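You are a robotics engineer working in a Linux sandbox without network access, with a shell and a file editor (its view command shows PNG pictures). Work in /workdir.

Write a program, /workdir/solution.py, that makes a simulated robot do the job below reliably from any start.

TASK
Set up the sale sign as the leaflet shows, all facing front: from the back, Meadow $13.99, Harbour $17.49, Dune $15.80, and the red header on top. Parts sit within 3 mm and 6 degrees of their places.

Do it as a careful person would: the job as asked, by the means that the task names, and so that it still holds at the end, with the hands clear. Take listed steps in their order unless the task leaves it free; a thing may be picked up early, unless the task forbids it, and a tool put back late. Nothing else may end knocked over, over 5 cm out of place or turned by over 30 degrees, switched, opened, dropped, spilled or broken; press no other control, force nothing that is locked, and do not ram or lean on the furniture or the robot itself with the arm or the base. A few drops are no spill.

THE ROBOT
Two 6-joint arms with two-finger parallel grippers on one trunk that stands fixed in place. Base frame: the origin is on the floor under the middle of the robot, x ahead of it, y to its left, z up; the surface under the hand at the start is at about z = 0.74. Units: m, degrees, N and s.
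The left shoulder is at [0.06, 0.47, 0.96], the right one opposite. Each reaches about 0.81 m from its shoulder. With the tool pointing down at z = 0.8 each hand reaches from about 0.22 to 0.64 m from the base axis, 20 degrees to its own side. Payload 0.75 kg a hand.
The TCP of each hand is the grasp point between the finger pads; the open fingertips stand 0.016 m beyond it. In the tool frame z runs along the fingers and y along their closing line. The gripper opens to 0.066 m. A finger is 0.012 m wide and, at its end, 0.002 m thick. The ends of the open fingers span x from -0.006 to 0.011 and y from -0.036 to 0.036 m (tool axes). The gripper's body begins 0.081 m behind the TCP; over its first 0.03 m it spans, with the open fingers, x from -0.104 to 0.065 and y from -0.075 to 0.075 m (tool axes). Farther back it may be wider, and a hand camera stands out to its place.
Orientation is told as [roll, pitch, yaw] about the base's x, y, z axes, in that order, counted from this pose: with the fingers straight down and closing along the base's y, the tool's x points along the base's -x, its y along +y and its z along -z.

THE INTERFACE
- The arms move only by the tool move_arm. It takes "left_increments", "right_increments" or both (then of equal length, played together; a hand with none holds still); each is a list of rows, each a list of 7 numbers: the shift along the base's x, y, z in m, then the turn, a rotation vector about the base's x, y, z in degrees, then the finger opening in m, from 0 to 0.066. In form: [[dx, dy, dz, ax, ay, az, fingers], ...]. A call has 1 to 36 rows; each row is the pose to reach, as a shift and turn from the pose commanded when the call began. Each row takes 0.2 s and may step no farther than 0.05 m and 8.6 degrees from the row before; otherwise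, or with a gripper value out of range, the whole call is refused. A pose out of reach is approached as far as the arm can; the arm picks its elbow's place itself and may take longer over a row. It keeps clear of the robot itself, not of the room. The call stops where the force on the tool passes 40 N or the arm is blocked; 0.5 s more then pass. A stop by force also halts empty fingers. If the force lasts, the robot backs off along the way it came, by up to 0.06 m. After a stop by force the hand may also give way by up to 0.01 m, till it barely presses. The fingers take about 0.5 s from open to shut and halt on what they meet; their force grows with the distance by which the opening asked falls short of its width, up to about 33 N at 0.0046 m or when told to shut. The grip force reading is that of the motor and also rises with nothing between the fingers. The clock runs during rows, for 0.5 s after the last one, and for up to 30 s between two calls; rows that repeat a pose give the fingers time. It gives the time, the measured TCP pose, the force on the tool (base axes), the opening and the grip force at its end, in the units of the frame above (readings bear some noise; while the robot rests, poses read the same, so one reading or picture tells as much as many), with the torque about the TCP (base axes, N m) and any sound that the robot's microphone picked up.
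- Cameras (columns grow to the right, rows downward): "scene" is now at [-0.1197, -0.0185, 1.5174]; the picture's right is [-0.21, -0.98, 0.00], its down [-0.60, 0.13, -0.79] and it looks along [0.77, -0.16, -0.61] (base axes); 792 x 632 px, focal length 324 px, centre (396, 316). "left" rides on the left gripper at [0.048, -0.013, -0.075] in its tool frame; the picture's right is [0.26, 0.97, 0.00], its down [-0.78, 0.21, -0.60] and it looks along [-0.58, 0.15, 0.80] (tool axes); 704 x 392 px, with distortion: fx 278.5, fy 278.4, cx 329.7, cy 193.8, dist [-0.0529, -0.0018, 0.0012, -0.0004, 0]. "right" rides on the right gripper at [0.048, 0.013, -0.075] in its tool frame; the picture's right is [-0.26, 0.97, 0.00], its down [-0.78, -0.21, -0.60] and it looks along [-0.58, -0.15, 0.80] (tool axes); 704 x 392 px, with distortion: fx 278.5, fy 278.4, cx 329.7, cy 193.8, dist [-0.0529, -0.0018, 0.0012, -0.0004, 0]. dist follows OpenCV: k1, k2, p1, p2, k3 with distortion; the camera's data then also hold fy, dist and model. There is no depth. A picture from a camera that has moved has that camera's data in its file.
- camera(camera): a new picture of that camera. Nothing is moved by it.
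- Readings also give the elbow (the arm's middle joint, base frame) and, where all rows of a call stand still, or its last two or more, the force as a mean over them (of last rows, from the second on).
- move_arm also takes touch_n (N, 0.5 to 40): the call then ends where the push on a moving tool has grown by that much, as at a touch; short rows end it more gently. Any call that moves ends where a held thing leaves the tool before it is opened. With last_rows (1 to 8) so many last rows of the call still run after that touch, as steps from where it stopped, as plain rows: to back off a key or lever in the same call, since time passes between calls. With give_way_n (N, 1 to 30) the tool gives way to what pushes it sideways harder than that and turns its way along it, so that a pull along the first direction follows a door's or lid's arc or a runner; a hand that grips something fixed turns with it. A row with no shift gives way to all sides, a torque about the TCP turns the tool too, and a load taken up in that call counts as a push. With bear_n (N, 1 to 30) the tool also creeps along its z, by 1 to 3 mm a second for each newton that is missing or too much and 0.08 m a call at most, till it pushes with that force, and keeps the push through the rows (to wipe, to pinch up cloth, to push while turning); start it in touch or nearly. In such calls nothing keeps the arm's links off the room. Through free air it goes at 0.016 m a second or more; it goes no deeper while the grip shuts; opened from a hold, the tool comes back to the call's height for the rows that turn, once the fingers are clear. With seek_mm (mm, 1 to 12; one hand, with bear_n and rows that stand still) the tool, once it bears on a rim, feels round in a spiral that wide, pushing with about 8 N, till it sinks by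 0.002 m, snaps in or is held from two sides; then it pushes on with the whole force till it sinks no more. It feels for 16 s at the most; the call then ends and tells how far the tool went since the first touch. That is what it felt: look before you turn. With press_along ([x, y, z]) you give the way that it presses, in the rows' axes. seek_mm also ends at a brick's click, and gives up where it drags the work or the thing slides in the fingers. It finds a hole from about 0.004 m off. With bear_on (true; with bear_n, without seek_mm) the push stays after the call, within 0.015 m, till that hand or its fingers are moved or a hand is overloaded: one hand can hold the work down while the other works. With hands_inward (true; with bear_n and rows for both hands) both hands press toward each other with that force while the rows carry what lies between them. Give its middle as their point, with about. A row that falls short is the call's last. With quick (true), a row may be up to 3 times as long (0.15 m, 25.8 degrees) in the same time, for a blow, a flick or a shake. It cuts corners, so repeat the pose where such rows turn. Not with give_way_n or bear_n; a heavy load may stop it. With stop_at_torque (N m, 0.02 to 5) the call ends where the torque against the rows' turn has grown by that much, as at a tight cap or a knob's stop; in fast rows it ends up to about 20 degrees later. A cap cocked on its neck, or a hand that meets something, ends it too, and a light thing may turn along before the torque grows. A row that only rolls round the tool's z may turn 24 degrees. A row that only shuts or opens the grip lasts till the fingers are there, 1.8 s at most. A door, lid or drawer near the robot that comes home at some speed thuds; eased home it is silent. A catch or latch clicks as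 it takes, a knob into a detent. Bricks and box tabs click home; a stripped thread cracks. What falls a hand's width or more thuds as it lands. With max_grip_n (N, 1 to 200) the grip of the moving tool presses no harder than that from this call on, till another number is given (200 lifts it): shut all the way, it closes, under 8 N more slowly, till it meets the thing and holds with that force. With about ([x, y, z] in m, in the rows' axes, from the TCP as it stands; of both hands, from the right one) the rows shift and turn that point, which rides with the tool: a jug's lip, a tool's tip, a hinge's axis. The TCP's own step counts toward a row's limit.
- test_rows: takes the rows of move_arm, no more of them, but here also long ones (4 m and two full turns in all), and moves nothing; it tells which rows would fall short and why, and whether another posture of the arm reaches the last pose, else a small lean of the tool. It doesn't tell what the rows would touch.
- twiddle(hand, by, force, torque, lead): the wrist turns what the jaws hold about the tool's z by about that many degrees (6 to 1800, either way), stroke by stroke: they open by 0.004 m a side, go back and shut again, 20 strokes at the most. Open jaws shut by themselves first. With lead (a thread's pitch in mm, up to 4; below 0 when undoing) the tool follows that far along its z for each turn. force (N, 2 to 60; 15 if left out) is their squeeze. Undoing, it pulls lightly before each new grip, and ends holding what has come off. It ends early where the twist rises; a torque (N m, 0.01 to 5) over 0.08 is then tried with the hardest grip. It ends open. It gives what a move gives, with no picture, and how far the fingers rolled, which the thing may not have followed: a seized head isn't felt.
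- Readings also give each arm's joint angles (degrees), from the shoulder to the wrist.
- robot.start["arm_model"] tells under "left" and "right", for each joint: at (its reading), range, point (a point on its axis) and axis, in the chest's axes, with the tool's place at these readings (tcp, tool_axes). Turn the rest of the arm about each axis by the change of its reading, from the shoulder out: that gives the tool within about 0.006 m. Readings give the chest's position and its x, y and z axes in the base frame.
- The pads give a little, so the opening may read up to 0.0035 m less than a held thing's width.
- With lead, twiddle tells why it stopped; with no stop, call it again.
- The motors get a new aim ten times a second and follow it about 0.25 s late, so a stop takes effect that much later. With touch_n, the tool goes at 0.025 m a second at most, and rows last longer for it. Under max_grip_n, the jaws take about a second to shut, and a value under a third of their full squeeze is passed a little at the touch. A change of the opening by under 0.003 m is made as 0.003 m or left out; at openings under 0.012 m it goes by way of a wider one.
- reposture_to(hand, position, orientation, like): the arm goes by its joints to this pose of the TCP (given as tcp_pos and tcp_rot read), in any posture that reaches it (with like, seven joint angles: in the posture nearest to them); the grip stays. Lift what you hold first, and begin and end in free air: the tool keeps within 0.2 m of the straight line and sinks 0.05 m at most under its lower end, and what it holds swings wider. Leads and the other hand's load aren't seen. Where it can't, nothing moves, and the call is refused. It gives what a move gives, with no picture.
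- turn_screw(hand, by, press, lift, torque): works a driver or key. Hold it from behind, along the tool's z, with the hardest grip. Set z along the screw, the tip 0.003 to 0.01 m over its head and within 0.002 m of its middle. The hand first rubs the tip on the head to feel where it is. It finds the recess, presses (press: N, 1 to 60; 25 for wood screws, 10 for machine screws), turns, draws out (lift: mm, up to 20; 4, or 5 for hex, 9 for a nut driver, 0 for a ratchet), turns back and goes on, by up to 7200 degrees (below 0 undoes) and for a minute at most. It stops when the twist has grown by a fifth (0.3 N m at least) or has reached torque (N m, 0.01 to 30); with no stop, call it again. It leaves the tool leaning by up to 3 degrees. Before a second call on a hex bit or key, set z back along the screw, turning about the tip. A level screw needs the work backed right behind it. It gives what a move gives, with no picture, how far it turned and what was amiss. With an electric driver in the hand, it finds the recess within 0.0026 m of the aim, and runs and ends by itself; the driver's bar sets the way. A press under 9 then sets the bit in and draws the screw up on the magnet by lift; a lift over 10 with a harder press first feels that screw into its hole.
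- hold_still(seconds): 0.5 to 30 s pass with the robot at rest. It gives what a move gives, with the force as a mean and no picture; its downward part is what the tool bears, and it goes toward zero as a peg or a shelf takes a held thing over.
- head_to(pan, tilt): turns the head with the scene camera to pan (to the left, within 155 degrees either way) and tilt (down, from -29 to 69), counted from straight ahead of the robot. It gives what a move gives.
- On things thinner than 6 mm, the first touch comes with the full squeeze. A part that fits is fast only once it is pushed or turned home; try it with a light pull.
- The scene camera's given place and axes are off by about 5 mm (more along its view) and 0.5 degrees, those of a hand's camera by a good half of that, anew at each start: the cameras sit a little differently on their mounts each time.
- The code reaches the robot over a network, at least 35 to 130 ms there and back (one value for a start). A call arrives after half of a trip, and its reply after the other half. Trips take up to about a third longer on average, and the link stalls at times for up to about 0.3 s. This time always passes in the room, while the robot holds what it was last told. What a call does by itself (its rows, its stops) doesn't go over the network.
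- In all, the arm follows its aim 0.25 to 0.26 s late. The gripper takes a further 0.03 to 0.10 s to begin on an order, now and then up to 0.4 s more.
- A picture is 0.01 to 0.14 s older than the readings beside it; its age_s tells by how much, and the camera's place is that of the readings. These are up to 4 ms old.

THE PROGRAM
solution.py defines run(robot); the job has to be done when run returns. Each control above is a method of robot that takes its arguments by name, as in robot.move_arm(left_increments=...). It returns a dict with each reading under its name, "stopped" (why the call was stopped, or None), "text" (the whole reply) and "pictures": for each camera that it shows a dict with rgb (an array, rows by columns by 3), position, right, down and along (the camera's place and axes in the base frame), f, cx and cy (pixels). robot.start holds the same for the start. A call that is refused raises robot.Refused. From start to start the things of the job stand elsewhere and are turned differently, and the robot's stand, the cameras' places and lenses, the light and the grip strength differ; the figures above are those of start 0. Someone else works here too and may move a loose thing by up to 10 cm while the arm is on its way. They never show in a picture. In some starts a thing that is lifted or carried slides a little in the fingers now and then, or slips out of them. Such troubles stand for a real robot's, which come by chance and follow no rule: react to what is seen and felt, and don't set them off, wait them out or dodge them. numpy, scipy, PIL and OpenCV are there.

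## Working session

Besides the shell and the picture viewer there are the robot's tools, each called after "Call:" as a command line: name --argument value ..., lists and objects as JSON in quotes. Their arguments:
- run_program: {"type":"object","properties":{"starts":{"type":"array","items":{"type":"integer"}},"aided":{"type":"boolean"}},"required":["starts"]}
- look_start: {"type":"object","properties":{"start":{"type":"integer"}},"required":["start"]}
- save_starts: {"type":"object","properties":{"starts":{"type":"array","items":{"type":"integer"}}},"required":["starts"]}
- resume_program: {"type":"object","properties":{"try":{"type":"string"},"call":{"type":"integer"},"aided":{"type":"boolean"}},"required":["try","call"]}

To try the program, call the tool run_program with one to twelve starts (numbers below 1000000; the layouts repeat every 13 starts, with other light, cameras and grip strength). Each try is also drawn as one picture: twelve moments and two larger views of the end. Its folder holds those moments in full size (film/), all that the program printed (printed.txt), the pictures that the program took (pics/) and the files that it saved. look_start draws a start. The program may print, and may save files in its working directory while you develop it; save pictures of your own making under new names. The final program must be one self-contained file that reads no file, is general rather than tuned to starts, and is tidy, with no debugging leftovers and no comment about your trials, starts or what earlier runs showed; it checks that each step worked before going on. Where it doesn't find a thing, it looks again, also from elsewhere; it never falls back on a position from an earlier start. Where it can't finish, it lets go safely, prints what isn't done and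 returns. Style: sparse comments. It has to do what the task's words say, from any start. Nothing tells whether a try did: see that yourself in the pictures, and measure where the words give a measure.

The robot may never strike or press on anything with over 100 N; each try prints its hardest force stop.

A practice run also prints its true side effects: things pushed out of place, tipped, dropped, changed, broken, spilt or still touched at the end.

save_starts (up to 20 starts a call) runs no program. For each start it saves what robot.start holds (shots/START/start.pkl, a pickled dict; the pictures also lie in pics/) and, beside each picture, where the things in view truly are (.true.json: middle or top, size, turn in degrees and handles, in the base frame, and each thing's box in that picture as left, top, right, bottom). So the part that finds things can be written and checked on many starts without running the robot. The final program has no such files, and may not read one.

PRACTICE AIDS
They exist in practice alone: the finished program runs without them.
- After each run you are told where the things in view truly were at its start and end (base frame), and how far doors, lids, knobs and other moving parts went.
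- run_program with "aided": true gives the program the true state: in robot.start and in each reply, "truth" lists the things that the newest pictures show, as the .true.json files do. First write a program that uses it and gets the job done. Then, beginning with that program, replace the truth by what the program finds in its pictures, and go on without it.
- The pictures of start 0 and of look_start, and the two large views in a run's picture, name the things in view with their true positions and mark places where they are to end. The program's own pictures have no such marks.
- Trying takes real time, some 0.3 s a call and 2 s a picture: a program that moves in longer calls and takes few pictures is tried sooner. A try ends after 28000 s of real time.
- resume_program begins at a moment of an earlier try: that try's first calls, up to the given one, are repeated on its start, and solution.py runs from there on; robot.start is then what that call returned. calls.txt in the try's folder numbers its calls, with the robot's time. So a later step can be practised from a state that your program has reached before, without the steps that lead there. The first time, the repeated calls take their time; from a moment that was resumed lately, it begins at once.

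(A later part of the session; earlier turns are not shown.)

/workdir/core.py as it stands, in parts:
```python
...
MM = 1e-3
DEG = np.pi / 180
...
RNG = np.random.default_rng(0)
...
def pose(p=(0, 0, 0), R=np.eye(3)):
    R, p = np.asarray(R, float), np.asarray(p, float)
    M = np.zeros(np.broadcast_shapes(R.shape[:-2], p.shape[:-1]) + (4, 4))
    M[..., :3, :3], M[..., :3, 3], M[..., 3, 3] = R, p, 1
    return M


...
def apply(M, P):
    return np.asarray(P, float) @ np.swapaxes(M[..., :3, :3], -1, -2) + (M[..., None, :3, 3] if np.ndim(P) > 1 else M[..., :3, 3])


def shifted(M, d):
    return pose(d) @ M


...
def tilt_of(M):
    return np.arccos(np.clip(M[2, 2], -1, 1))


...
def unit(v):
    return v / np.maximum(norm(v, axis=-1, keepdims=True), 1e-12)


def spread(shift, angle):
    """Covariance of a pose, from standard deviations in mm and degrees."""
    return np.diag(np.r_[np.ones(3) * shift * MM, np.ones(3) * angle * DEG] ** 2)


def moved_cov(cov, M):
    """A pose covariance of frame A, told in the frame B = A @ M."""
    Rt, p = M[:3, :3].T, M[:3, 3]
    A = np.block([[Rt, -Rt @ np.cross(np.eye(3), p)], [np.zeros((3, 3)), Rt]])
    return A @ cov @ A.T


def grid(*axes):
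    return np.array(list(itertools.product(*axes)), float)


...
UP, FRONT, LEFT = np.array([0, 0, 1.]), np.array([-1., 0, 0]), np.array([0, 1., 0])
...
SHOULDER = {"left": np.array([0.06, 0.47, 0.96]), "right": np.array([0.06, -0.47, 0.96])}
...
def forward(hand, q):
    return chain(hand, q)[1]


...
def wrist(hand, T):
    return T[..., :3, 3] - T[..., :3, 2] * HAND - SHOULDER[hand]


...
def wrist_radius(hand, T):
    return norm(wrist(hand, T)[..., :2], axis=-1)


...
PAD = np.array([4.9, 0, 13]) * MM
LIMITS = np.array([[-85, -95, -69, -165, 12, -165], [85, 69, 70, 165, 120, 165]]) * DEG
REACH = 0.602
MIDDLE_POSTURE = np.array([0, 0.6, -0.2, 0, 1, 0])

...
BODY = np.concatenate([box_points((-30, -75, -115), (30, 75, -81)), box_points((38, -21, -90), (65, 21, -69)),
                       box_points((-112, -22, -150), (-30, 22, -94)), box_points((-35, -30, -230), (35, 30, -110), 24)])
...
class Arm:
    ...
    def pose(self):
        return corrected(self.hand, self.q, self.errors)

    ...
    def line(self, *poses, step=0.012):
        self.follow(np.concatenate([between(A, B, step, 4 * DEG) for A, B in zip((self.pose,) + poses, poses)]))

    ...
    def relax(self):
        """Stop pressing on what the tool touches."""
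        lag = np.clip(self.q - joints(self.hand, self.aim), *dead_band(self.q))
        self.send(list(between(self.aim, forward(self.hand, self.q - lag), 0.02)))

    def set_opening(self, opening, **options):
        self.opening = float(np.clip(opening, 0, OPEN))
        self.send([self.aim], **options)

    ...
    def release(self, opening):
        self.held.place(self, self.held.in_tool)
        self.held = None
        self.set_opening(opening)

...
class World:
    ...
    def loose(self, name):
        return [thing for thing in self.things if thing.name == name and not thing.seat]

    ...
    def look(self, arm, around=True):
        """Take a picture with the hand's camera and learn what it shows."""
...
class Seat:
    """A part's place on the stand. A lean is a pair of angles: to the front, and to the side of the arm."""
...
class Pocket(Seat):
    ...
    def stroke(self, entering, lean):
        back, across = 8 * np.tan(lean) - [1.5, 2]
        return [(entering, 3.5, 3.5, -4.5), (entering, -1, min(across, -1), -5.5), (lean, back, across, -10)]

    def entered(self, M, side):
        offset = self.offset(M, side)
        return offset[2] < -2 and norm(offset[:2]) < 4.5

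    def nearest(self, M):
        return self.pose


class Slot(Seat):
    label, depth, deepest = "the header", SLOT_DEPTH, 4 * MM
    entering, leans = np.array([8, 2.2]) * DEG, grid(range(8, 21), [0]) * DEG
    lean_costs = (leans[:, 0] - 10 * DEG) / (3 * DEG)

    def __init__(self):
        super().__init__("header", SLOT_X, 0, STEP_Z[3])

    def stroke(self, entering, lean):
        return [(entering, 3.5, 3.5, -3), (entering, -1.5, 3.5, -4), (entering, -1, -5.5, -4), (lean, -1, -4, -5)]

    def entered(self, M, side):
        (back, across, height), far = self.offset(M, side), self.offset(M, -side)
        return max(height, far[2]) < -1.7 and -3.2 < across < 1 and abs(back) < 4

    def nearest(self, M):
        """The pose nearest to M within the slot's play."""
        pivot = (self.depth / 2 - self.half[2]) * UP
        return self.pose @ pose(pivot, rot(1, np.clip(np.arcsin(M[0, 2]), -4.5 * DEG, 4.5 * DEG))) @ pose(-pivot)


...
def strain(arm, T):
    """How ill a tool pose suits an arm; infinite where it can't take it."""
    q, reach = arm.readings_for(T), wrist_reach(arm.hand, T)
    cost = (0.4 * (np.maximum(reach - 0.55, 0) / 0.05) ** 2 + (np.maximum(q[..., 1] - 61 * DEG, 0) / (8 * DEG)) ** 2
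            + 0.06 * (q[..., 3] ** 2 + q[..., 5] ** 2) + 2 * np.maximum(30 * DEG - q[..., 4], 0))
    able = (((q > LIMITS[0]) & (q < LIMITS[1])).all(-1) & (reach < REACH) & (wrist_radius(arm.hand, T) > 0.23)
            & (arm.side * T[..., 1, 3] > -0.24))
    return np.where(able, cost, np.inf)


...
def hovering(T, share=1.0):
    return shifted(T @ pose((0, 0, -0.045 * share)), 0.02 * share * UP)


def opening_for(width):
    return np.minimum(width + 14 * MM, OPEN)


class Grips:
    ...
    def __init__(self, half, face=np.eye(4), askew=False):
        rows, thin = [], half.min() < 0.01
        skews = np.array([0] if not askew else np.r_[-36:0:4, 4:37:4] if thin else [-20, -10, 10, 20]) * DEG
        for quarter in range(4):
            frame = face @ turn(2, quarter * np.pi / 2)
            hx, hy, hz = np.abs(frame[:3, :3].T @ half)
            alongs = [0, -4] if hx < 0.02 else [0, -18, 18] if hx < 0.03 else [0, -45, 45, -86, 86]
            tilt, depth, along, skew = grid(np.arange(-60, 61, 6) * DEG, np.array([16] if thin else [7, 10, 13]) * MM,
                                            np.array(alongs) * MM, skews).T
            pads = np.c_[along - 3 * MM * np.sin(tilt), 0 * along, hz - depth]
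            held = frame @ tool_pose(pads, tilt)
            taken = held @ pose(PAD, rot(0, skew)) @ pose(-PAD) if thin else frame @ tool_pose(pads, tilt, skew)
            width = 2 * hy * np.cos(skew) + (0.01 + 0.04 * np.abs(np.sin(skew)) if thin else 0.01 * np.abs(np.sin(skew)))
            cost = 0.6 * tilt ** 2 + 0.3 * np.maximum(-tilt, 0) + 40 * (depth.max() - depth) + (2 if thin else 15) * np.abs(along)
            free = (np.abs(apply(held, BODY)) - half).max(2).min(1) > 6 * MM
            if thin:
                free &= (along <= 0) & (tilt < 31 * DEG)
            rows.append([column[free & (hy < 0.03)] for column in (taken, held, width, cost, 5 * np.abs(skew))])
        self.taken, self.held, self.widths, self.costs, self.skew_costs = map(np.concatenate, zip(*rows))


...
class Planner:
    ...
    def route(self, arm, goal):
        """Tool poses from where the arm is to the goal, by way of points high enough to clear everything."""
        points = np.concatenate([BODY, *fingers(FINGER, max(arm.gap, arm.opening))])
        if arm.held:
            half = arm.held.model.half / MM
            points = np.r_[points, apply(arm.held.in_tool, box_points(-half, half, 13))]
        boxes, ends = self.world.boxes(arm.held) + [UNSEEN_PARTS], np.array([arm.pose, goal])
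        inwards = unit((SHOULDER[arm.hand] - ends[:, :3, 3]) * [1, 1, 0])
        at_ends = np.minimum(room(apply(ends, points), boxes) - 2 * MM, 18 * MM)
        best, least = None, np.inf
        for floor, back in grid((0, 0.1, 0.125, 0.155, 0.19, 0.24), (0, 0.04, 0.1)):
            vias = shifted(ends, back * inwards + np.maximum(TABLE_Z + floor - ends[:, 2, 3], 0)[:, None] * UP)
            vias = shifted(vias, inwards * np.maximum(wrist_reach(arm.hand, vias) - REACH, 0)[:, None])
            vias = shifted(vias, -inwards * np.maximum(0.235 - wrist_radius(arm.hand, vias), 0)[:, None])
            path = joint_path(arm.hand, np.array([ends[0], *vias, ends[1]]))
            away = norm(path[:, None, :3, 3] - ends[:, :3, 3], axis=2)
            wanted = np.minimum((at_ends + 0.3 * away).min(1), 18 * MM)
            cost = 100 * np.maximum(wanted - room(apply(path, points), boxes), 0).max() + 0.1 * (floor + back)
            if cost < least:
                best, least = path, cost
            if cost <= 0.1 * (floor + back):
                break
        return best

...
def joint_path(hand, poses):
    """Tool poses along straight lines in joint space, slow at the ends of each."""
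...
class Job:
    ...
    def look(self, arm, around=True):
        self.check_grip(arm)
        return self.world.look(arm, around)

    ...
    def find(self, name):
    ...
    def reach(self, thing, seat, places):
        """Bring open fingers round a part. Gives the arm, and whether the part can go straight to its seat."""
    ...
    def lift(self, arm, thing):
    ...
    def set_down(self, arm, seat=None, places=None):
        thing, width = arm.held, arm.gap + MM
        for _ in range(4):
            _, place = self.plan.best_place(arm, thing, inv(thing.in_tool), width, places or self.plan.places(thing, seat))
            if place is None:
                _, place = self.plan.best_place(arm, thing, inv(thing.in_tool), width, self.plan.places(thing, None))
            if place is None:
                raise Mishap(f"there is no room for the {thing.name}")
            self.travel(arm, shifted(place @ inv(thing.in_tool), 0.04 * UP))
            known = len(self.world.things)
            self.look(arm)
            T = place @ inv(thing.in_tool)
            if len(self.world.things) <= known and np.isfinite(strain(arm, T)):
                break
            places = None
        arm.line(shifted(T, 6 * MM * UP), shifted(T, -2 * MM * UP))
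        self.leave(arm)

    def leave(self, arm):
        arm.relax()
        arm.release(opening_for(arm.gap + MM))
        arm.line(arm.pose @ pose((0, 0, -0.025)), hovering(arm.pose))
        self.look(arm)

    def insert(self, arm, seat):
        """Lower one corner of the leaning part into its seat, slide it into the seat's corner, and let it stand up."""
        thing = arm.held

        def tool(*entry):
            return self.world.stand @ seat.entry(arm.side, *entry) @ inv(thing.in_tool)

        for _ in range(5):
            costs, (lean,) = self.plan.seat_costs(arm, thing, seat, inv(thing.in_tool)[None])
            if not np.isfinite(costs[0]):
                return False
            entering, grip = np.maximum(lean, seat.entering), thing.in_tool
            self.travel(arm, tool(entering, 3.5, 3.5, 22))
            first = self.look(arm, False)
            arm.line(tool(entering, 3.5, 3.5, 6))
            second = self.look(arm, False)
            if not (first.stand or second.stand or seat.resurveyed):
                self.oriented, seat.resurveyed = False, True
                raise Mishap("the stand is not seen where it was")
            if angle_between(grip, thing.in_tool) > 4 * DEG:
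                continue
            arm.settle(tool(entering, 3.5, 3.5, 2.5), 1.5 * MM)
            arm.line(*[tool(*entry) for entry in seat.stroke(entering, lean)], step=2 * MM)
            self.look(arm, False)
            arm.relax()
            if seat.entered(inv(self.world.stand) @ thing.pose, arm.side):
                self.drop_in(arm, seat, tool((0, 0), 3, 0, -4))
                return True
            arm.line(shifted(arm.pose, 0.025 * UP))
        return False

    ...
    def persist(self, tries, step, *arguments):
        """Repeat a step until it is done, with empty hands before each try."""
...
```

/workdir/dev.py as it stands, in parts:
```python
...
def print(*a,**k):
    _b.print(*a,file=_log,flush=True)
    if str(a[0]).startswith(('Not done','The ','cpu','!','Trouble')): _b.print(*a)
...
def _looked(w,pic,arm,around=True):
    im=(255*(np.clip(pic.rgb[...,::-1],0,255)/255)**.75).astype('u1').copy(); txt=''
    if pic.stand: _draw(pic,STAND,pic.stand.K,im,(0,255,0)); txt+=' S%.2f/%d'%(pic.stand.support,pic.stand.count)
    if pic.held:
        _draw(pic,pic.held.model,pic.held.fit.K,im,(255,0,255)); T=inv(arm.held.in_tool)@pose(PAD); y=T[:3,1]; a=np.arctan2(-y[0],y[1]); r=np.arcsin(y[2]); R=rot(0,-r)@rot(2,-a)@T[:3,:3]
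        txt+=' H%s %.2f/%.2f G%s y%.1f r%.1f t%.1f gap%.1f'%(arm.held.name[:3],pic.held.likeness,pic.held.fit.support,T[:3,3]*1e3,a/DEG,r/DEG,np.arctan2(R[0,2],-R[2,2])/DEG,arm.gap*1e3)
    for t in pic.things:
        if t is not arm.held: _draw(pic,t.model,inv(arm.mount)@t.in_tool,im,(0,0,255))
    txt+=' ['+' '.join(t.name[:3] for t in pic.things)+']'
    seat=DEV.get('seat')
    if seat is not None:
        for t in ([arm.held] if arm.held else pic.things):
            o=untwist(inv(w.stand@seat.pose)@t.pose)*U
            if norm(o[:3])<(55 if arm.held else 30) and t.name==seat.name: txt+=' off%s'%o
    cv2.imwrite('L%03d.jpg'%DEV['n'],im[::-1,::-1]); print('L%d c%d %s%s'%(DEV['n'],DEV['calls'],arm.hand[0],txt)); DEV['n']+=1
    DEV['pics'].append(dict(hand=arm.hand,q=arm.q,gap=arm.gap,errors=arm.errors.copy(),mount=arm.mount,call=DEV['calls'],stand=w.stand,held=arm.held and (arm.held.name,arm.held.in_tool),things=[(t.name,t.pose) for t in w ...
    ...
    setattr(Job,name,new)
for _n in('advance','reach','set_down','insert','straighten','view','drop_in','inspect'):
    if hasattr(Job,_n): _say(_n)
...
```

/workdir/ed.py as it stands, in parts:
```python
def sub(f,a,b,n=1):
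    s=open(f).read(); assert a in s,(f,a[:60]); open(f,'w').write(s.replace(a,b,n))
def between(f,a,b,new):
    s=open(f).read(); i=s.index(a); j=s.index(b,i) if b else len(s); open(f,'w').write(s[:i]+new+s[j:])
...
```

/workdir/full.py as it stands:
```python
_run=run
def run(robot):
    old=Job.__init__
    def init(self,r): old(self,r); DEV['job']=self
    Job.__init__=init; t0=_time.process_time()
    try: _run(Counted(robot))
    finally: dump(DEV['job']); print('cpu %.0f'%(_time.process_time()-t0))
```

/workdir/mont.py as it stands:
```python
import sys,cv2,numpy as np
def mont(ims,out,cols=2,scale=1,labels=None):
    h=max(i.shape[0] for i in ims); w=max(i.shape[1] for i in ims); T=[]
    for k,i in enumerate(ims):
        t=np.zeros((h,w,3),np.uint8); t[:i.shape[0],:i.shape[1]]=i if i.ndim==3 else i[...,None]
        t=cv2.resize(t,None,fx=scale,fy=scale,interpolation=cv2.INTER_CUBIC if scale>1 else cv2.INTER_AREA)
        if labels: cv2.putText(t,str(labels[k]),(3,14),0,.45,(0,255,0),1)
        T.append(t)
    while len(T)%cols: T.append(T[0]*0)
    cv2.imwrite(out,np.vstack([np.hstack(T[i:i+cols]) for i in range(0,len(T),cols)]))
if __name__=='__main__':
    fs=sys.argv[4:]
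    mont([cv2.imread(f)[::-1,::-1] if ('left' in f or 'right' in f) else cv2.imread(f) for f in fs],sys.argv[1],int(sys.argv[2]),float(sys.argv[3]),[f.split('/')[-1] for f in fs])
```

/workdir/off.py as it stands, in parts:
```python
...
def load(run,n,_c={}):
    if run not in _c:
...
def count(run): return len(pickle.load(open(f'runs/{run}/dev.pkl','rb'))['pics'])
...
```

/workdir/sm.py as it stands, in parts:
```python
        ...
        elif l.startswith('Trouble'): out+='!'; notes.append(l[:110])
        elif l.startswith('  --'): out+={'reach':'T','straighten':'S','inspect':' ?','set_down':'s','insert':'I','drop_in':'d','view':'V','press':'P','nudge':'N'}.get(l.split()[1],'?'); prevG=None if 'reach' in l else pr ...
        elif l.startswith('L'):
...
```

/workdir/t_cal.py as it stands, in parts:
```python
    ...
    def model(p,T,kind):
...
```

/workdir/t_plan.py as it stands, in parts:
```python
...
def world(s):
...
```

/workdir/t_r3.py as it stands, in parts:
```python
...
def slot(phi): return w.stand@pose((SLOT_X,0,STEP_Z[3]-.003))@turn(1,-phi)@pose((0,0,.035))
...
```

View /workdir/v/a.png

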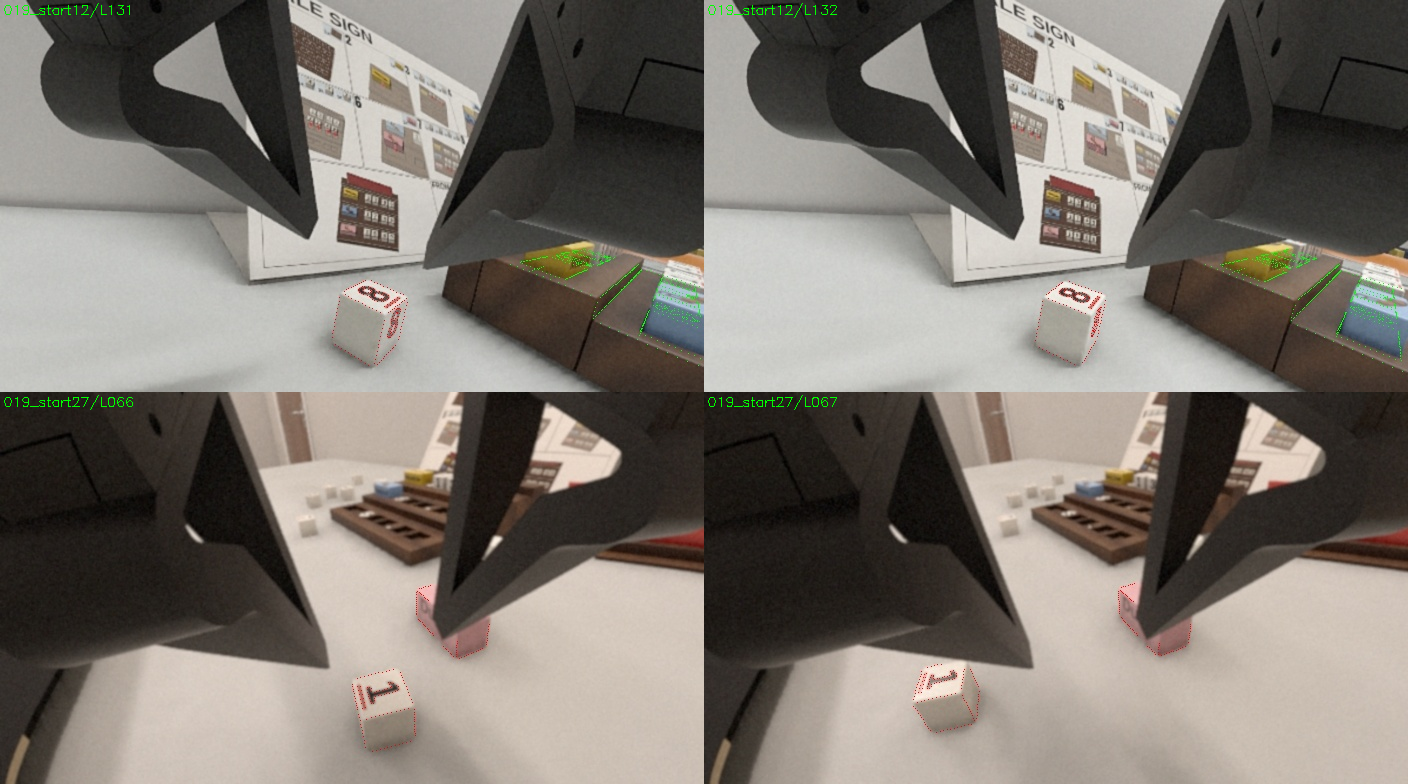

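```bash
cd /workdir; for d in runs/019_* runs/015_*; do echo -n "${d:5}: "; grep -E "Hhea|set_down" $d/log.txt | sed -n '/Hhea/,$p' | head -7 | sed -E 's/.*G\[(.*)\] y(\S+) r(\S+) t(\S+) gap.*/(\1|\2 \3 \4)/; s/.*set_down.*/SD/' | tr -s ' ' | tr '\n' ' '; echo; done; sed -n 688,694p runs/019_start24/calls.txt; cat ed.py build.sh
```

```text
019_start0: ( -0.2 -85.1 22.5|89.8 -0.3 30.2) ( -0.3 -85.6 22.9|90.1 -0.2 30.2) ( -0.3 -85.6 22.6|90.1 -0.2 30.8) ( -0.3 -85.7 22.3|90.1 0.5 32.0) ( -0.4 -85.7 22.9|90.4 0.2 30.4) ( -0.3 -85.7 22.4|90.3 0.3 30.8) ( -0.2 -86. 22. |90.4 0.4 30.9) 
019_start10: ( 0.1 -87.6 19.7|90.1 -0.3 29.8) ( 0. -87.6 20.1|90.3 -0.2 29.9) ( 0.1 -87.8 19.4|90.2 0.1 30.6) ( -0.1 -86.9 20. |90.1 0.2 30.3) 
019_start12: ( -0.3 -89.2 15. |90.4 0.0 23.0) ( -0.3 -89.1 14.9|90.2 -0.1 23.0) ( -0.2 -89.2 14.4|90.2 -0.0 23.7) ( -0.3 -88.8 14.9|90.1 0.2 24.1) 
019_start15: ( 0.4 -87.4 17.8|89.9 -0.2 30.2) SD ( 0.3 -87.4 18.4|90.1 -0.1 29.7) (-1.9 86.6 26.1|-88.4 -2.5 17.5) (-1.9 86.7 25.9|-88.8 -2.4 18.1) (-1.7 88.9 24. |-89.8 -2.4 18.3) (-2.1 87.5 24.4|-90.0 -1.8 18.2) 
019_start21: ( 0.1 -86.7 17.3|89.6 -0.6 29.6) ( 0.1 -86.8 17.3|89.6 -0.5 29.9) ( 0.1 -86.9 17.1|89.5 -0.4 30.2) ( -0. -86.8 16.9|89.6 0.4 31.1) 
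019_start24: ( 1.3 88.5 24.6|-90.3 1.0 -6.3) SD ( 1.3 89.1 24.9|-90.3 2.3 -7.8) 
019_start27: ( 0.3 85.6 18.7|-90.4 -0.4 29.4) SD ( 0.4 85.7 19.4|-90.3 -0.1 29.1) ( -0.1 -87. 19.5|90.2 0.0 29.1) ( -0.1 -86.9 19.5|90.1 -0.1 29.2) ( 0.1 -86.8 18.8|89.5 -0.4 30.0) ( 0.1 -86.9 18.8|89.5 0.7 32.0) 
019_start30: ( -0. -74.6 7.1|89.7 -0.6 30.1) ( -0.2 -75.1 7.5|90.2 -0.3 30.4) ( 0.1 -74.2 6.8|89.8 -0.2 30.1) ( -0.1 -74. 6.8|90.0 0.9 30.2) 
019_start33: ( 0.4 -90.3 16.1|90.0 -0.7 31.8) ( 0.3 -90.6 17.9|90.1 -0.4 30.9) ( 0.5 -90.6 19.5|89.7 0.2 29.6) ( 0.3 -90.1 19.8|89.6 0.2 29.6) 
019_start9: ( -0.4 -84.2 21.6|89.2 -0.5 29.9) ( -0.5 -84. 21.6|89.9 -0.3 29.7) ( -0.4 -83.8 21.8|90.0 -0.3 30.3) ( -0.4 -83.8 21.8|90.0 0.1 31.2) ( -0.5 -84. 21.6|90.0 -0.0 30.0) ( -0.4 -83.7 21.9|90.2 0.1 31.2) ( -0.4 -83.7 21.9|90.1 0.2 31.5) 
015_start3: ( -0.3 -84.2 20.6|89.4 -0.7 29.9) ( -0.3 -84.2 21. |89.7 -0.5 29.8) ( -0.3 -84.3 20.4|89.6 -0.4 30.3) ( -0.3 -84. 18. |89.9 0.2 32.7) ( -0.3 -83.9 19.1|89.9 -0.2 31.5) ( -0.2 -83.9 18.7|89.7 -0.3 32.0) ( -0.2 -83.9 18.7|89.7 0.4 33.2) 
015_start4: ( -0. -87.3 15. |89.8 -0.3 30.6) ( -0.2 -87.6 15.9|90.0 -0.1 30.2) ( -0.1 -87.5 15.4|89.6 -0.3 30.9) ( -0.1 -87.6 15.1|89.6 0.2 31.7) 
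015_start5: ( -0.1 -86.5 18.4|90.0 -0.5 29.2) ( -0.1 -86.5 17.9|90.2 -0.2 29.8) ( -0.1 -86.4 17.9|90.3 -0.2 30.1) ( -0.3 -86.2 17.9|90.4 0.8 31.3) 
015_start6: ( 0. -87.8 12.6|90.1 -0.9 23.0) ( -0.1 -87.9 13.1|90.4 -0.6 22.7) ( 0.1 -88.2 13. |90.0 -0.1 23.8) ( -0.1 -87.9 13. |89.9 0.5 24.8) 
015_start7: ( 0.2 -91.5 18.4|90.6 0.6 28.0) ( 0.2 -91.7 19.4|90.3 0.4 27.5) ( 0.3 -92. 19. |90.2 0.7 28.1) ( 0.2 -91.7 19. |90.1 1.3 29.0) 
015_start8: ( 1.6 -89.3 31.7|89.4 -3.3 30.9) ( 1.8 -89.1 31.4|88.8 -2.6 30.7) ( 1.5 -89.4 32. |90.1 -2.7 31.1) ( 1.6 -89.4 32.1|90.2 -1.3 33.0) ( 1.4 -90.3 32.6|90.2 -1.2 32.1) ( 1.5 -90. 32.6|90.2 -1.1 33.4) ( 1.4 -89.9 32.6|90.2 -0.4 34.4) 
688 1244.5 s move_arm
689 1244.6 s camera
690 1246.3 s move_arm
691 1247.1 s move_arm
692 1248.1 s move_arm
693 1250.5 s move_arm
694 1250.5 s camera
def sub(f,a,b,n=1):
    s=open(f).read(); assert a in s,(f,a[:60]); open(f,'w').write(s.replace(a,b,n))
def between(f,a,b,new):
    s=open(f).read(); i=s.index(a); j=s.index(b,i) if b else len(s); open(f,'w').write(s[:i]+new+s[j:])
A,B,C,D,E,F,W,P,J=['src/'+n+'.py' for n in 'a_base b_vision c_kin d_prints e_parts f_arm g_world h_plan i_job'.split()]
#!/bin/bash
cd /workdir; cat src/[a-y]_*.py > core.py
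if [ -n "$1" ]; then cat core.py "$@" > solution.py; python3 -m py_compile solution.py; fi
```

```bash
cd /workdir; cat > t_hz.py <<'E'
from off import *
import sys
for d in sorted(glob.glob('runs/019_*')+glob.glob('runs/015_*')):
    P=pickle.load(open(d+'/dev.pkl','rb'))['pics']
    s=int(d.split('start')[1])%13
    tr=[t for t in json.load(open(glob.glob(f'shots/{s}/pics/*scene*.true.json')[0]))['things'] if 'head' in t['name']][0]
    i=[k for k,p in enumerate(P) if p['held'] and p['held'][0]=='header'][0]
    out=''
    for k in (i-3,i-2,i-1):
        M=[m for n,m in P[k]['things'] if n=='header'][0]
        out+=' %s p%.1f'%(((M[:3,3]-tr['centre'])*1e3).round().astype(int),np.arcsin(M[2,1])/DEG)
    G=(inv(P[i]['held'][1])@pose(PAD))[:3,3]*1e3
    print(d[5:],'L%d'%i,out,'G',G.round(1))
E
python3 t_hz.py; cat src/b_vision.py | sed -n '/^class Fit/,/^class Stand/p' | head -150
```

```text
015_start3 L146  [ 2 -3 -1] p-0.0 [2 0 1] p0.0 [1 3 0] p1.0 G [ -0.3 -84.2  20.6]
015_start4 L142  [0 0 2] p0.0 [-1  4  0] p0.2 [ 1  3 -2] p-0.5 G [ -0.  -87.3  15. ]
015_start5 L165  [-5  4  3] p-0.4 [-1  4  0] p-0.3 [ 0  5 -1] p-0.1 G [ -0.1 -86.5  18.4]
015_start6 L127  [6 3 1] p-0.1 [4 3 1] p0.1 [5 3 2] p0.2 G [  0.  -87.8  12.6]
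015_start7 L159  [1 3 1] p-0.4 [0 4 3] p-0.1 [0 0 6] p-0.8 G [  0.2 -91.5  18.4]
015_start8 L149  [ 4 -3 -1] p-0.3 [ 1 -3  0] p-0.4 [ 1 -5  1] p-0.0 G [  1.6 -89.3  31.7]
019_start0 L137  [-2 -5 -2] p0.3 [-6 -2  0] p0.1 [-5 -1 -1] p0.6 G [ -0.2 -85.1  22.5]
019_start10 L134  [ 6 -5 -5] p1.8 [ 1 -4 -2] p0.9 [-3 -4  2] p0.4 G [  0.1 -87.6  19.7]
019_start12 L151  [-3 -6 -1] p-0.1 [-4 -7 -2] p-0.0 [-4 -7 -2] p-0.4 G [ -0.3 -89.2  15. ]
019_start15 L120  [-3  8 -1] p-0.7 [1 5 0] p-0.4 [2 5 0] p-0.4 G [  0.4 -87.4  17.8]
019_start21 L144  [ 3 -2 -1] p-0.4 [ 0 -2  0] p-0.3 [ 1 -3  1] p0.2 G [  0.1 -86.7  17.3]
019_start24 L206  [3 9 2] p-0.5 [5 8 0] p-0.3 [ 8  8 -3] p-1.4 G [ 1.3 88.5 24.6]
019_start27 L145  [ 4  2 -5] p0.1 [ 3  1 -4] p0.1 [ 3 -1 -3] p-0.3 G [ 0.3 85.6 18.7]
019_start30 L138  [0 2 0] p0.2 [ 4 12 -8] p1.7 [ 4 14 -9] p2.0 G [ -0.  -74.6   7.1]
019_start33 L142  [-3  5  4] p0.0 [-1  4  2] p-0.1 [-2 -1  6] p-1.0 G [  0.4 -90.3  16.1]
019_start9 L146  [ 2 -8 -1] p-0.2 [ 1 -8  0] p0.2 [ 3 -4 -2] p1.1 G [ -0.4 -84.2  21.6]
class Fit:
    def __init__(self, K, info, support, count):
        self.K, self.info, self.support, self.count = K, info, support, count


def track(pic, model, K, cov, screens=(), reaches=(5, 3, 2, 2), anchor=None):
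    """Fit the model's edges to the picture. cov is that of the pose `anchor` (K if not given)."""
    anchor, prior = K if anchor is None else anchor, inv(cov)
    steps = twist(np.eye(6) * 1e-5)
    info, support, count = np.zeros((6, 6)), 0, 0
    for reach in reaches:
        eye = inv(K)[:3, 3]
        P, keep = model.edges_from(eye)
        uv = pic.project(apply(K, P))
        keep &= sample(pic.free, uv) > 0.99
        keep[keep] = ~unseen(model, P[keep], eye, screens)
        count = keep.sum()
        if count < 12:
            return Fit(K, np.zeros((6, 6)), 0, count)
        P, uv = P[keep], uv[keep]
        tangent = unit(pic.project(apply(K, P + 1e-4 * model.along[keep])) - uv)
        offset, strength, normal = find_edges(pic, uv, tangent, model.sign[keep], reach)
        target = uv + normal * offset[:, None]
        trust = np.clip(strength / 5 - 0.2, 0, 1)
        for _ in range(3):
            uv = pic.project(apply(K, P))
            r = ((target - uv) * normal).sum(1)
            J = ((pic.project(apply(K @ steps, P)) - uv) * normal).sum(2).T / 1e-5
            w = trust / (1 + (r / (reach / 4)) ** 2) / (reach / 3) ** 2
            info = J.T @ (J * w[:, None])
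            K = K @ twist(np.linalg.solve(info + prior, J.T @ (w * r) - prior @ untwist(inv(anchor) @ K)))
        support = np.mean((np.abs(r) < 0.8 + model.play * pic.f[0] / apply(K, P)[:, 2]) & (trust > 0.1))
    return Fit(K, info, support, count)


def locate(pic, model, K, cov, screens=(), tries=2, enough=0.6):
    """The best of a few coarse searches, each followed by the edge fit."""
    best = None
    for _ in range(tries):
        fit = track(pic, model, search(pic, model, K, cov, screens), cov * 4, screens, anchor=K)
        if best is None or fit.support > best.support:
            best = fit
        if best.support > enough:
            break
    return best


# ---------------------------------------------------------------- the stand

# The stand's frame: origin under the middle of its front edge, x to the back, y to the left.
HALF_WIDTH = 0.125
STEP_X = np.array([0, 65.9, 131.8, 197.8, 224]) * MM
STEP_Z = np.array([21.7, 33.8, 45.8, 57.6]) * MM
FOOT_Z = 2.6 * MM
POCKET_X = 33.2 * MM
POCKET_Y = np.array([84.5, 12.1, -20.0, -62.1, -94.2]) * MM
POCKET_HALF = np.array([[13.5, 28.5]] + [[13.5, 13.5]] * 4) * MM
POCKET_DEPTH = 8.3 * MM
SLOT_X = 212.1 * MM
SLOT_DEPTH = 13.6 * MM
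SLOT_HALF = np.array([3.5, 101.0]) * MM
DOLLAR = ("46.5,40.4 44.8,41.3 44,44 42.5,46.9 39.4,48.3 36.7,48 33.8,45.6 32.2,41.4 26.9,41.2 27.6,43.8 "
          "30,45 29.2,48.8 26.2,47.8 23.7,44.6 22.9,41.3 20.5,41.1 20.6,39.6 23.1,39.4 23.8,35.7 25,33.6 "
          "28.1,32 31,32.2 33.4,33.5 34.6,35.2 36,39.3 40.7,39.4 40.5,38.1 38.1,36.3 38.8,32.8 42.1,34 "
          "43.4,35.5 44.5,39.2")
UP, FRONT, LEFT = np.array([0, 0, 1.]), np.array([-1., 0, 0]), np.array([0, 1., 0])


def polygon(text):
    return np.array([pair.split(",") for pair in text.split()], float) * MM


def inside(outline, points):
    outline = (outline / MM).astype(np.float32)
    return np.array([cv2.pointPolygonTest(outline, (x / MM, y / MM), False) > 0 for x, y in points[:, :2]])


def rectangle(x, y, z, hx, hy):
    return np.array([[x - hx, y - hy, z], [x + hx, y - hy, z], [x + hx, y + hy, z], [x - hx, y + hy, z]])


def stand_height(P, pockets=True):
    x, y = P[..., 0], P[..., 1]
    step = np.clip(np.searchsorted(STEP_X, x) - 1, 0, 3)
    z = STEP_Z[step]
    if pockets:
        in_row = (step < 3) & (np.abs(x - STEP_X[step] - POCKET_X) < POCKET_HALF[0, 0])
        z = z - POCKET_DEPTH * (in_row & (np.abs(y[..., None] - POCKET_Y) < POCKET_HALF[:, 1]).any(-1))
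    return np.where((x > 0) & (x < STEP_X[4]) & (np.abs(y) < HALF_WIDTH), z, 0)


class Stand(Model):
```

```bash
cd /workdir; grep -H "TEXT" runs/01[459]_*/log.txt | cut -c1-260 | head; cat > t_body.py <<'E'
from off import *
rows=[]
for d in sorted(glob.glob('runs/019_*')+glob.glob('runs/015_*')):
    for hand,q0,a0,path,aim,q,held in pickle.load(open(d+'/dev.pkl','rb'))['moves']:
        T=forward(hand,path); P=apply(T,BODY); 
        r=np.hypot(P[...,0],P[...,1]); i=np.unravel_index(r.argmin(),r.shape)
        w=wrist(hand,T[i[0]])+SHOULDER[hand]
        rows.append((r.min(),d[5:],hand[0],P[i].round(3),w.round(3),norm(forward(hand,q)[:3,3]-T[-1,:3,3]).round(4)))
rows.sort(key=lambda r:r[0])
np.set_printoptions(precision=3)
for r in rows[:24]: print('%.3f'%r[0],*r[1:])
E
python3 t_body.py
```

```text
runs/019_start24/log.txt:    TEXT ["left hand out of reach, approached as far as the arm can: row 1 (row 1: the arm would meet the robot's body; short by 0.006 m and 1.0 degrees)"]
runs/019_start33/log.txt:    TEXT ["left hand out of reach, approached as far as the arm can: row 4 (row 4: the arm would meet the robot's body; short by 0.008 m and 0.0 degrees)"]
0.084 019_start24 l [0.079 0.028 0.989] [0.133 0.017 0.99 ] 0.0093
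0.103 019_start33 l [ 0.094 -0.042  0.954] [ 0.149 -0.05   0.959] 0.0078
0.104 019_start24 l [ 0.091 -0.051  1.032] [ 0.145 -0.06   1.032] 0.0386
0.105 019_start33 l [ 0.101 -0.03   0.968] [ 0.155 -0.036  0.974] 0.0024
0.118 019_start33 l [ 0.111 -0.039  0.971] [ 0.166 -0.044  0.975] 0.0088
0.120 019_start24 l [ 0.109 -0.049  1.078] [ 0.164 -0.056  1.077] 0.0386
0.125 015_start4 l [ 0.117 -0.045  0.945] [ 0.171 -0.045  0.951] 0.0025
0.127 019_start24 l [ 0.111 -0.063  0.923] [ 0.164 -0.074  0.924] 0.0496
0.132 019_start33 l [ 0.115 -0.065  0.923] [ 0.169 -0.072  0.929] 0.0077
0.138 015_start8 l [ 0.135 -0.028  0.965] [ 0.187 -0.045  0.967] 0.0011
0.140 015_start4 l [ 0.133 -0.042  0.953] [ 0.188 -0.039  0.958] 0.0015
0.146 015_start6 l [0.143 0.027 0.953] [0.196 0.039 0.963] 0.0008
0.151 015_start8 l [ 0.15  -0.023  0.974] [ 0.203 -0.038  0.975] 0.0015
0.157 015_start4 l [ 0.144 -0.062  0.925] [ 0.199 -0.061  0.931] 0.0012
0.157 015_start4 l [ 0.145 -0.062  1.023] [ 0.199 -0.061  1.029] 0.0021
0.158 015_start3 l [ 0.153 -0.04   0.931] [ 0.207 -0.032  0.938] 0.0016
0.161 019_start33 r [ 0.15  -0.059  1.016] [ 0.203 -0.049  1.011] 0.0004
0.162 015_start8 l [ 0.154 -0.051  0.91 ] [ 0.206 -0.067  0.912] 0.0013
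0.162 015_start8 l [ 0.153 -0.053  0.955] [ 0.205 -0.07   0.957] 0.001
0.163 015_start4 r [0.162 0.011 0.925] [ 0.22  -0.039  1.013] 0.0024
0.164 019_start30 r [0.163 0.01  0.924] [ 0.22  -0.041  1.012] 0.0009
0.167 015_start8 l [0.16  0.046 0.986] [0.215 0.037 0.988] 0.0022
0.168 015_start6 l [ 0.161 -0.047  0.927] [ 0.214 -0.036  0.937] 0.0035
0.169 019_start21 l [0.162 0.047 0.985] [0.217 0.038 0.988] 0.0007
```

```bash
cd /workdir; for r in 0 9 15 21 27 33; do echo == $r; sed -n '/===== the header/,/inspect/p' runs/019_start$r/log.txt | grep -E "off\[" | awk 'NR%3==0 || !/Hhea/' | sed -E 's/ S[0-9./]+//; s/Hhea \S+//; s/gap.*off//' | tr -s ' ' | cut -c1-120; done
```

```text
== 0
L140 c495 r G[ -0.3 -85.7 22.3] y90.1 r0.5 t32.0 [ -9.2 -0.4 10.9 -1. -13. 0.2]
L143 c505 r G[ -0.2 -86. 22. ] y90.4 r0.4 t30.9 [ -7.7 1.5 7.1 -0.2 -12. 0.6]
L146 c515 r G[ -0.2 -85.3 22.1] y90.3 r0.6 t32.7 [ -9.1 -0.9 11.5 -0.2 -12.8 0.3]
L149 c525 r G[ -0.1 -85.3 21.9] y90.3 r0.7 t32.9 [ -8.2 -1.1 10.1 -0.2 -11.6 0.2]
L150 c532 r [hea] off[-0.7 0.5 0.3 -0.3 0.5 -0.2]
== 9
L149 c529 r G[ -0.4 -83.8 21.8] y90.0 r0.1 t31.2 [ -8.2 -3.7 8.1 -1.2 -13.4 0.3]
L152 c539 r G[ -0.4 -83.7 21.9] y90.1 r0.2 t31.5 [ -8.8 -4.3 8.4 -0.8 -14.1 0.4]
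L155 c549 r G[ -0.5 -84.4 21.6] y89.5 r0.7 t31.6 [ -9.1 -2.8 7.4 -1.5 -14.4 0.3]
L158 c559 r G[ -0.5 -84.2 21.6] y89.9 r0.5 t31.1 [ -8.2 -3. 8.8 -0.8 -14. 0.1]
L161 c569 r G[ -0.4 -84.1 21.8] y89.7 r0.3 t31.6 [ -8.6 -3.9 9.6 -0.2 -14.2 0.3]
L169 c599 r G[ 0.2 -86.2 19. ] y90.0 r1.0 t34.3 [ -9.7 -0.9 6.8 -1.2 -15.4 0.3]
L170 c606 r [hea] off[-0.6 -0.3 0.5 -0.2 0.1 0.1]
== 15
L128 c435 l G[-2.1 87.5 24.4] y-90.0 r-1.8 t18.2 [ -8.7 7.4 12.3 -0.4 -18.8 0.3]
L131 c445 l G[-1.9 86.1 27.3] y-90.1 r-1.9 t14.8 [ -8.9 5.1 12.6 0.2 -19.5 0.6]
L134 c455 l G[-2.3 87.4 27.1] y-88.8 r-1.9 t11.7 [-11.8 3.6 12.4 -0.6 -20. -0. ]
L137 c465 l G[-2.3 86.8 27.8] y-89.4 r-1.7 t9.6 [-11. 4.3 11. -0.4 -20.2 0.7]
L145 c495 l G[-0. 87.6 17.7] y-89.8 r-0.2 t30.8 [ -9.6 1.3 10.7 0.1 -14.4 -0.1]
L146 c502 l [hea] off[-1.7 -0.3 0.9 0.6 -0.5 0.6]
== 21
L147 c547 r G[ -0. -86.8 16.9] y89.6 r0.4 t31.1 [ -9.9 -0.3 8.4 -0.4 -15.1 0.2]
L148 c554 r [hea] off[-0.8 0.1 0.3 -0.3 -0.3 -0.2]
== 27
L153 c545 r G[ 0.1 -86.9 18.8] y89.5 r0.7 t32.0 [ -9.6 -1. 7. -1.8 -16.4 -0.2]
L154 c552 r [hea] off[-1.6 0.7 1.2 -0.8 -0.7 -1. ]
== 33
L145 c516 r G[ 0.3 -90.1 19.8] y89.6 r0.2 t29.6 [ -9.2 -1.9 8.2 0.3 -13.3 0.4]
L146 c523 r [hea] off[-1.2 -0.2 0.5 -0.3 -0.7 -0.3]
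```

```bash
cd /workdir; cp -r src src_v3; python3 - <<'E'
from ed import *
sub(P,'np.array([16] if thin','np.array([23] if thin')
sub(P,'grid(range(8, 21), [0])','grid(range(8, 18), [0])')
sub(P,'''    def entered(self, M, side):
        offset = self.offset(M, side)''','''    def entered(self, M, side, tries):
        offset = self.offset(M, side)''')
between(P,'''    def entered(self, M, side):
        (back''','''    def nearest(self, M):
        """The pose''','''    def entered(self, M, side, tries):
        """Whether the header is over the slot. After a few tries, an end that is still on the rim is left for later."""
        (back, across, height), far = self.offset(M, side), self.offset(M, -side)
        return height < 1.5 and -2.8 < back < 1 and abs(far[0]) < 3.2 and abs(across + 1.1) < (2.1 if tries < 2 else 6)

''')
sub(P,'''(wrist_radius(arm.hand, T) > 0.23)
            & (arm.side''','''(wrist_radius(arm.hand, T) > 0.23)
            & (wrist(arm.hand, T)[..., 0] > TRUNK_ROOM) & (arm.side''')
sub(P,'''            path = joint_path(arm.hand, np.array([ends[0], *vias''','''            vias = shifted(vias, -FRONT * np.maximum(TRUNK_ROOM - wrist(arm.hand, vias)[:, :1], 0))
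            path = joint_path(arm.hand, np.array([ends[0], *vias''')
sub(F,'REACH = 0.602\n','REACH, TRUNK_ROOM = 0.602, 0.135\n')
sub(J,'''        for _ in range(5):
            costs, (lean,)''','''        for tries in range(5):
            costs, (lean,)''')
sub(J,'''            arm.line(*[tool(*entry) for entry in seat.stroke(entering, lean)], step=2 * MM)''',
'''            deeper = -1.5 * MM * min(tries, 2) * UP
            arm.line(*[shifted(tool(*entry), deeper) for entry in seat.stroke(entering, lean)], step=2 * MM)''')
sub(J,'thing.pose, arm.side):\n                self.drop_in','thing.pose, arm.side, tries):\n                self.drop_in')
sub(P,'''[(entering, 3.5, 3.5, -3), (entering, -1.5, 3.5, -4), (entering, -1, -5.5, -4), (lean, -1, -4, -5)]''','''[(entering, 3.5, 3.5, -3), (entering, -1.5, 3.5, -4.5), (entering, -1, -5.5, -4.5), (lean, -1, -4, -5.5)]''')
sub(J,'''        arm.line(shifted(T, 6 * MM * UP), shifted(T, -2 * MM * UP))
''','''        arm.line(shifted(T, 6 * MM * UP), shifted(T, -(4 if thing.name == "header" else 2) * MM * UP))
''')
between(J,'    def leave(self','    def insert(','''    def leave(self, arm):
        arm.relax()
        if arm.held.name == "header":
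            self.balance(arm, arm.held)
        else:
            arm.release(opening_for(arm.gap + MM))
        arm.line(arm.pose @ pose((0, 0, -0.025)), hovering(arm.pose))
        self.look(arm)

    def balance(self, arm, thing):
        """Let the header come to rest between loose fingers, until it is seen to stand by itself."""
        arm.release(0.013)
        for _ in range(4):
            self.robot.hold_still(seconds=1)
            arm.set_opening(0.026)
            thing.doubt = moved_cov(spread(3, np.array([1.5, 6, 1.5])), pose(thing.model.half * UP))
            if thing in self.look(arm).things and tilt_of(thing.pose) < 4.5 * DEG:
                break
            lean = unit(thing.pose[:3, 2] * [1, 1, 0]) * thing.sighted
            arm.line(shifted(arm.pose, -1.5 * MM * lean))
            arm.set_opening(0.013)
        arm.set_opening(0.036)

''')
E
./build.sh; cat t_plan.py | head -50
```

```text
from boot import *
import json,glob,sys,types
def layout(s):
    seen={}
    for f in glob.glob(f'shots/{s}/pics/*true.json'):
        for t in json.load(open(f))['things']: seen[tuple(t['centre'])]=t
    return [(kind(t['name']),pose(t['centre'],rot(2,(t['yaw']+90)*DEG))) for t in seen.values()]
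def world(s):
    st=pickle.load(open(f'shots/{s}/start.pkl','rb')); r=types.SimpleNamespace(start=st); arms=[Arm(r,h) for h in('left','right')]; w=World(arms)
    w.find_stand(Picture(st['pictures']['scene'])); w.stand=pose((.471,-.11+.2*(s==2),.74))
    for k,M in layout(s):
        t=Thing(MODELS[k],arms[0],np.eye(4)); t.pose=M; w.things.append(t)
        if k=='header': w.holder=types.SimpleNamespace(pose=M)
    return w,arms
def desc(G):
    T=G@pose(PAD); y=T[:3,1]; a=np.arctan2(-y[0],y[1]); R=rot(2,-a)@T[:3,:3]
    return 'y%d t%d d%d'%(round(a/DEG),round(np.arctan2(R[0,2],-R[2,2])/DEG),round(14-T[2,3]*1e3))+(' a%d m%d'%(T[1,3]*1e3,np.arccos(min(1,abs(y[0])))/DEG+.5) if T[2,3]>.015 else '')
if __name__=='__main__':
  for s in map(int,sys.argv[1:]):
    w,arms=world(s); P=Planner(w); t0=time.time(); out=[]
    for row,block,digits in ROWS+[(3,'header','')]:
        for col,name in [(0,block)]+[(i+1,d) for i,d in enumerate(digits)][::-1 if s==2 else 1]:
            seat=Seat(name,row,col); txt=name[:3]+':'
            for leg in range(3):
                c=[]
                for th in w.things:
                    if th.name==name and not th.seat: pl=P.places(th,seat); c.append((P.choose(th,seat,pl),th,pl))
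                (cost,arm,G,wd,direct),th,pl=min(c,key=lambda c:c[0][0])
                if arm is None: txt+=' NONE'; th.seat=seat; th.pose=w.stand@seat.pose; break
                txt+=' %s %s c%.1f'%(arm.hand[0],desc(G),cost)
                if direct: txt+=P.seat_costs(arm,th,seat,inv(squared(inv(G)))[None])[1][0].sum()/DEG if 0 else ' l%d,%d'%tuple((P.seat_costs(arm,th,seat,inv(squared(inv(G)))[None])[1][0]/DEG).round()); th.seat=seat; th.pose=w.stand@seat.pose; break
                th.pose=P.best_place(arm,th,inv(squared(inv(G))),wd,pl)[1]; txt+=' >(%d,%d,%d)'%(*(th.pose[:2,3]*1e3),yaw_of(th.pose)/DEG)
            out.append(txt)
    print(s,'%.0fs'%(time.time()-t0)); print(' | '.join(out))
```

```bash
cd /workdir; python3 - <<'E'
from ed import *
sub('t_plan.py',"seat=Seat(name,row,col);","seat=Pocket(name,row,col) if row<3 else Slot();")
sub('t_plan.py',"print(s,'%.0fs'%(time.time()-t0)); print(' | '.join(out))","print(s,'%.0fs'%(time.time()-t0),'relays',sum(o.count('>') for o in out),' | '.join(o for o in out if 'NONE' in o or o.startswith('hea') or o.count('>')>1 or max(map(float,re.findall(r' c(\\S+)',o)))>6.5),flush=True)")
sub('t_plan.py',"import json,","import re,json,")
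sub('t_plan.py',"if T[2,3]>.015 else","if abs(T[1,3])>.03 else")
E
head -5 boot.py; (python3 t_plan.py 0 1 2 3 4 5 6 > p1.txt &  python3 t_plan.py 7 8 9 10 11 12 > p2.txt; wait); cat p1.txt p2.txt
```

```text
from core import *
import pickle,time
from lib0 import rpy
from mont import mont
np.set_printoptions(precision=2,suppress=True,linewidth=200)
0 11s relays 9 hea: r y86 t30 d2 a-87 m8 c3.7 l14,0
1 10s relays 9 hea: r y-90 t30 d2 a87 m0 c5.6 >(480,-315,40) r y90 t30 d2 a-87 m0 c2.9 l14,0
2 8s relays 3 hea: r y90 t30 d2 a-87 m0 c5.6 >(445,-105,20) l y-90 t30 d2 a87 m0 c3.1 l15,0
3 10s relays 9 hea: r y88 t30 d2 a-87 m4 c3.4 l14,0
4 10s relays 8 hea: r y90 t30 d2 a-87 m0 c3.1 l14,0
5 12s relays 9 hea: r y86 t30 d2 a-87 m8 c3.9 l14,0
6 10s relays 7 hea: r y84 t31 d2 a-87 m12 c4.1 l14,0
7 10s relays 9 hea: r y77 t34 d2 a-87 m24 c5.1 l14,0
8 11s relays 9 hea: r y86 t30 d2 a-87 m8 c3.8 l14,0
9 10s relays 9 hea: r y88 t30 d2 a-87 m4 c3.6 l14,0
10 10s relays 8 hea: r y84 t31 d2 a-87 m12 c3.9 l14,0
11 10s relays 9 hea: r y-90 t0 d2 a86 m36 c8.0 >(480,-315,40) r y90 t30 d2 a-87 m0 c2.9 l14,0
12 11s relays 9 hea: r y77 t34 d2 a-87 m24 c5.1 l14,0
```

```bash
cd /workdir; cat > st_head.py <<'E'
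def _work(self):
    self.persist(3,self.survey); seat=self.slot; DEV['seat']=seat
    def relay():
        self.find('header'); thing=self.world.loose('header')[0]
        places=self.plan.places(thing,seat)
        keep=RNG.random(len(places[0]))<.15; places=places[0][keep],places[1][keep]
        arm,direct=self.reach(thing,seat,self.plan.places(thing,seat)); self.lift(arm,thing); self.set_down(arm,seat,places); return True
    for i in range(12):
        if not self.persist(2,relay): break
    self.persist(5,self.advance,seat)
Job.work=_work
E
python3 - <<'E'
from ed import *
sub('dev.py',"'drop_in','inspect')","'drop_in','inspect','balance')")
sub('sm.py',"'press':'P'","'balance':'B'")
sub('dev.py',"    seat=DEV.get('seat')\n","    for t in pic.things:\n        if t.name=='header' and t is not arm.held: txt+=' lean%.1f pitch%.1f z%.0f'%(np.arcsin(t.pose[2,0])/DEG,np.arcsin(t.pose[2,1])/DEG,t.pose[2,3]*1e3)\n    seat=DEV.get('seat')\n")
E
./build.sh dev.py full.py st_head.py; sed -n 1,3p runs/019_start24/calls.txt; grep -n "the header c" runs/019_start{15,24,27}/log.txt | head -5
```

```text
1 4.6 s move_arm
2 5.4 s reposture_to
3 5.5 s camera
runs/019_start15/log.txt:183:===== the header c398
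runs/019_start24/log.txt:291:===== the header c677
runs/019_start24/log.txt:358:===== the header c838
runs/019_start24/log.txt:415:===== the header c968
runs/019_start27/log.txt:224:===== the header c511
```

Call:
resume_program --try "019_start24" --call 677

```text
start 24: the program ran to its end; ended at 2414 s after 684 calls; force stops 0; side effects: none; picture: runs/020_start24/film.png
truly, at the start (base frame, m): dune style block middle [0.371, -0.199, 0.754], turned -124.0 degrees; harbour style block middle [0.472, -0.324, 0.754], turned -57.0 degrees; meadow style block middle [0.633, -0.293, 0.754], turned -62.0 degrees; number one cube middle [0.41, 0.09, 0.754], turned -89.0 degrees; number five cube middle [0.657, 0.095, 0.754], turned -87.0 degrees; number eight cube middle [0.597, 0.07, 0.754], turned -101.0 degrees; number zero cube middle [0.545, -0.314, 0.754], turned -67.0 degrees; number one cube middle [0.402, -0.393, 0.754], turned -126.0 degrees; number seven cube middle [0.541, 0.129, 0.754], turned -86.0 degrees; number four cube middle [0.633, 0.154, 0.754], turned -98.0 degrees; number nine cube middle [0.481, 0.056, 0.754], turned -116.0 degrees; number one cube middle [0.535, 0.314, 0.754], turned -110.0 degrees; number three cube middle [0.595, 0.284, 0.754], turned -84.0 degrees; number nine cube middle [0.424, 0.22, 0.754], turned -71.0 degrees; number nine cube middle [0.478, 0.247, 0.754], turned -83.0 degrees; sale header middle [0.77, -0.362, 0.781], turned -71.0 degrees
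truly, at the end (base frame, m): dune style block middle [0.505, -0.025, 0.767], turned -89.0 degrees; harbour style block middle [0.57, -0.024, 0.779], turned -90.0 degrees; meadow style block middle [0.636, -0.025, 0.791], turned -90.0 degrees; number one cube middle [0.571, -0.097, 0.779], turned -90.0 degrees; number five cube middle [0.286, -0.147, 0.753], turned 179.0 degrees; number eight cube middle [0.504, -0.172, 0.767], turned -90.0 degrees; number zero cube middle [0.505, -0.204, 0.767], turned -90.0 degrees; number one cube middle [0.637, -0.096, 0.791], turned -90.0 degrees; number seven cube middle [0.571, -0.129, 0.779], turned -89.0 degrees; number four cube middle [0.571, -0.171, 0.779], turned -90.0 degrees; number nine cube middle [0.571, -0.203, 0.779], turned -90.0 degrees; number one cube middle [0.505, -0.097, 0.767], turned -90.0 degrees; number three cube middle [0.637, -0.129, 0.791], turned -90.0 degrees; number nine cube middle [0.638, -0.17, 0.791], turned -90.0 degrees; number nine cube middle [0.637, -0.204, 0.791], turned -90.0 degrees; sale header middle [0.683, -0.11, 0.819], turned -90.0 degrees
Trouble: the stand is not seen where it was.
Not done: meadow in the back row, 1 in the back row, 3 in the back row, 9 in the back row, 9 in the back row, harbour in the middle row, 1 in the middle row, 7 in the middle row, 4 in the middle row, 9 in the middle row, dune in the front row, 1 in the front row, 5 in the front row, 8 in the front row, 0 in the front row
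cpu 127
```

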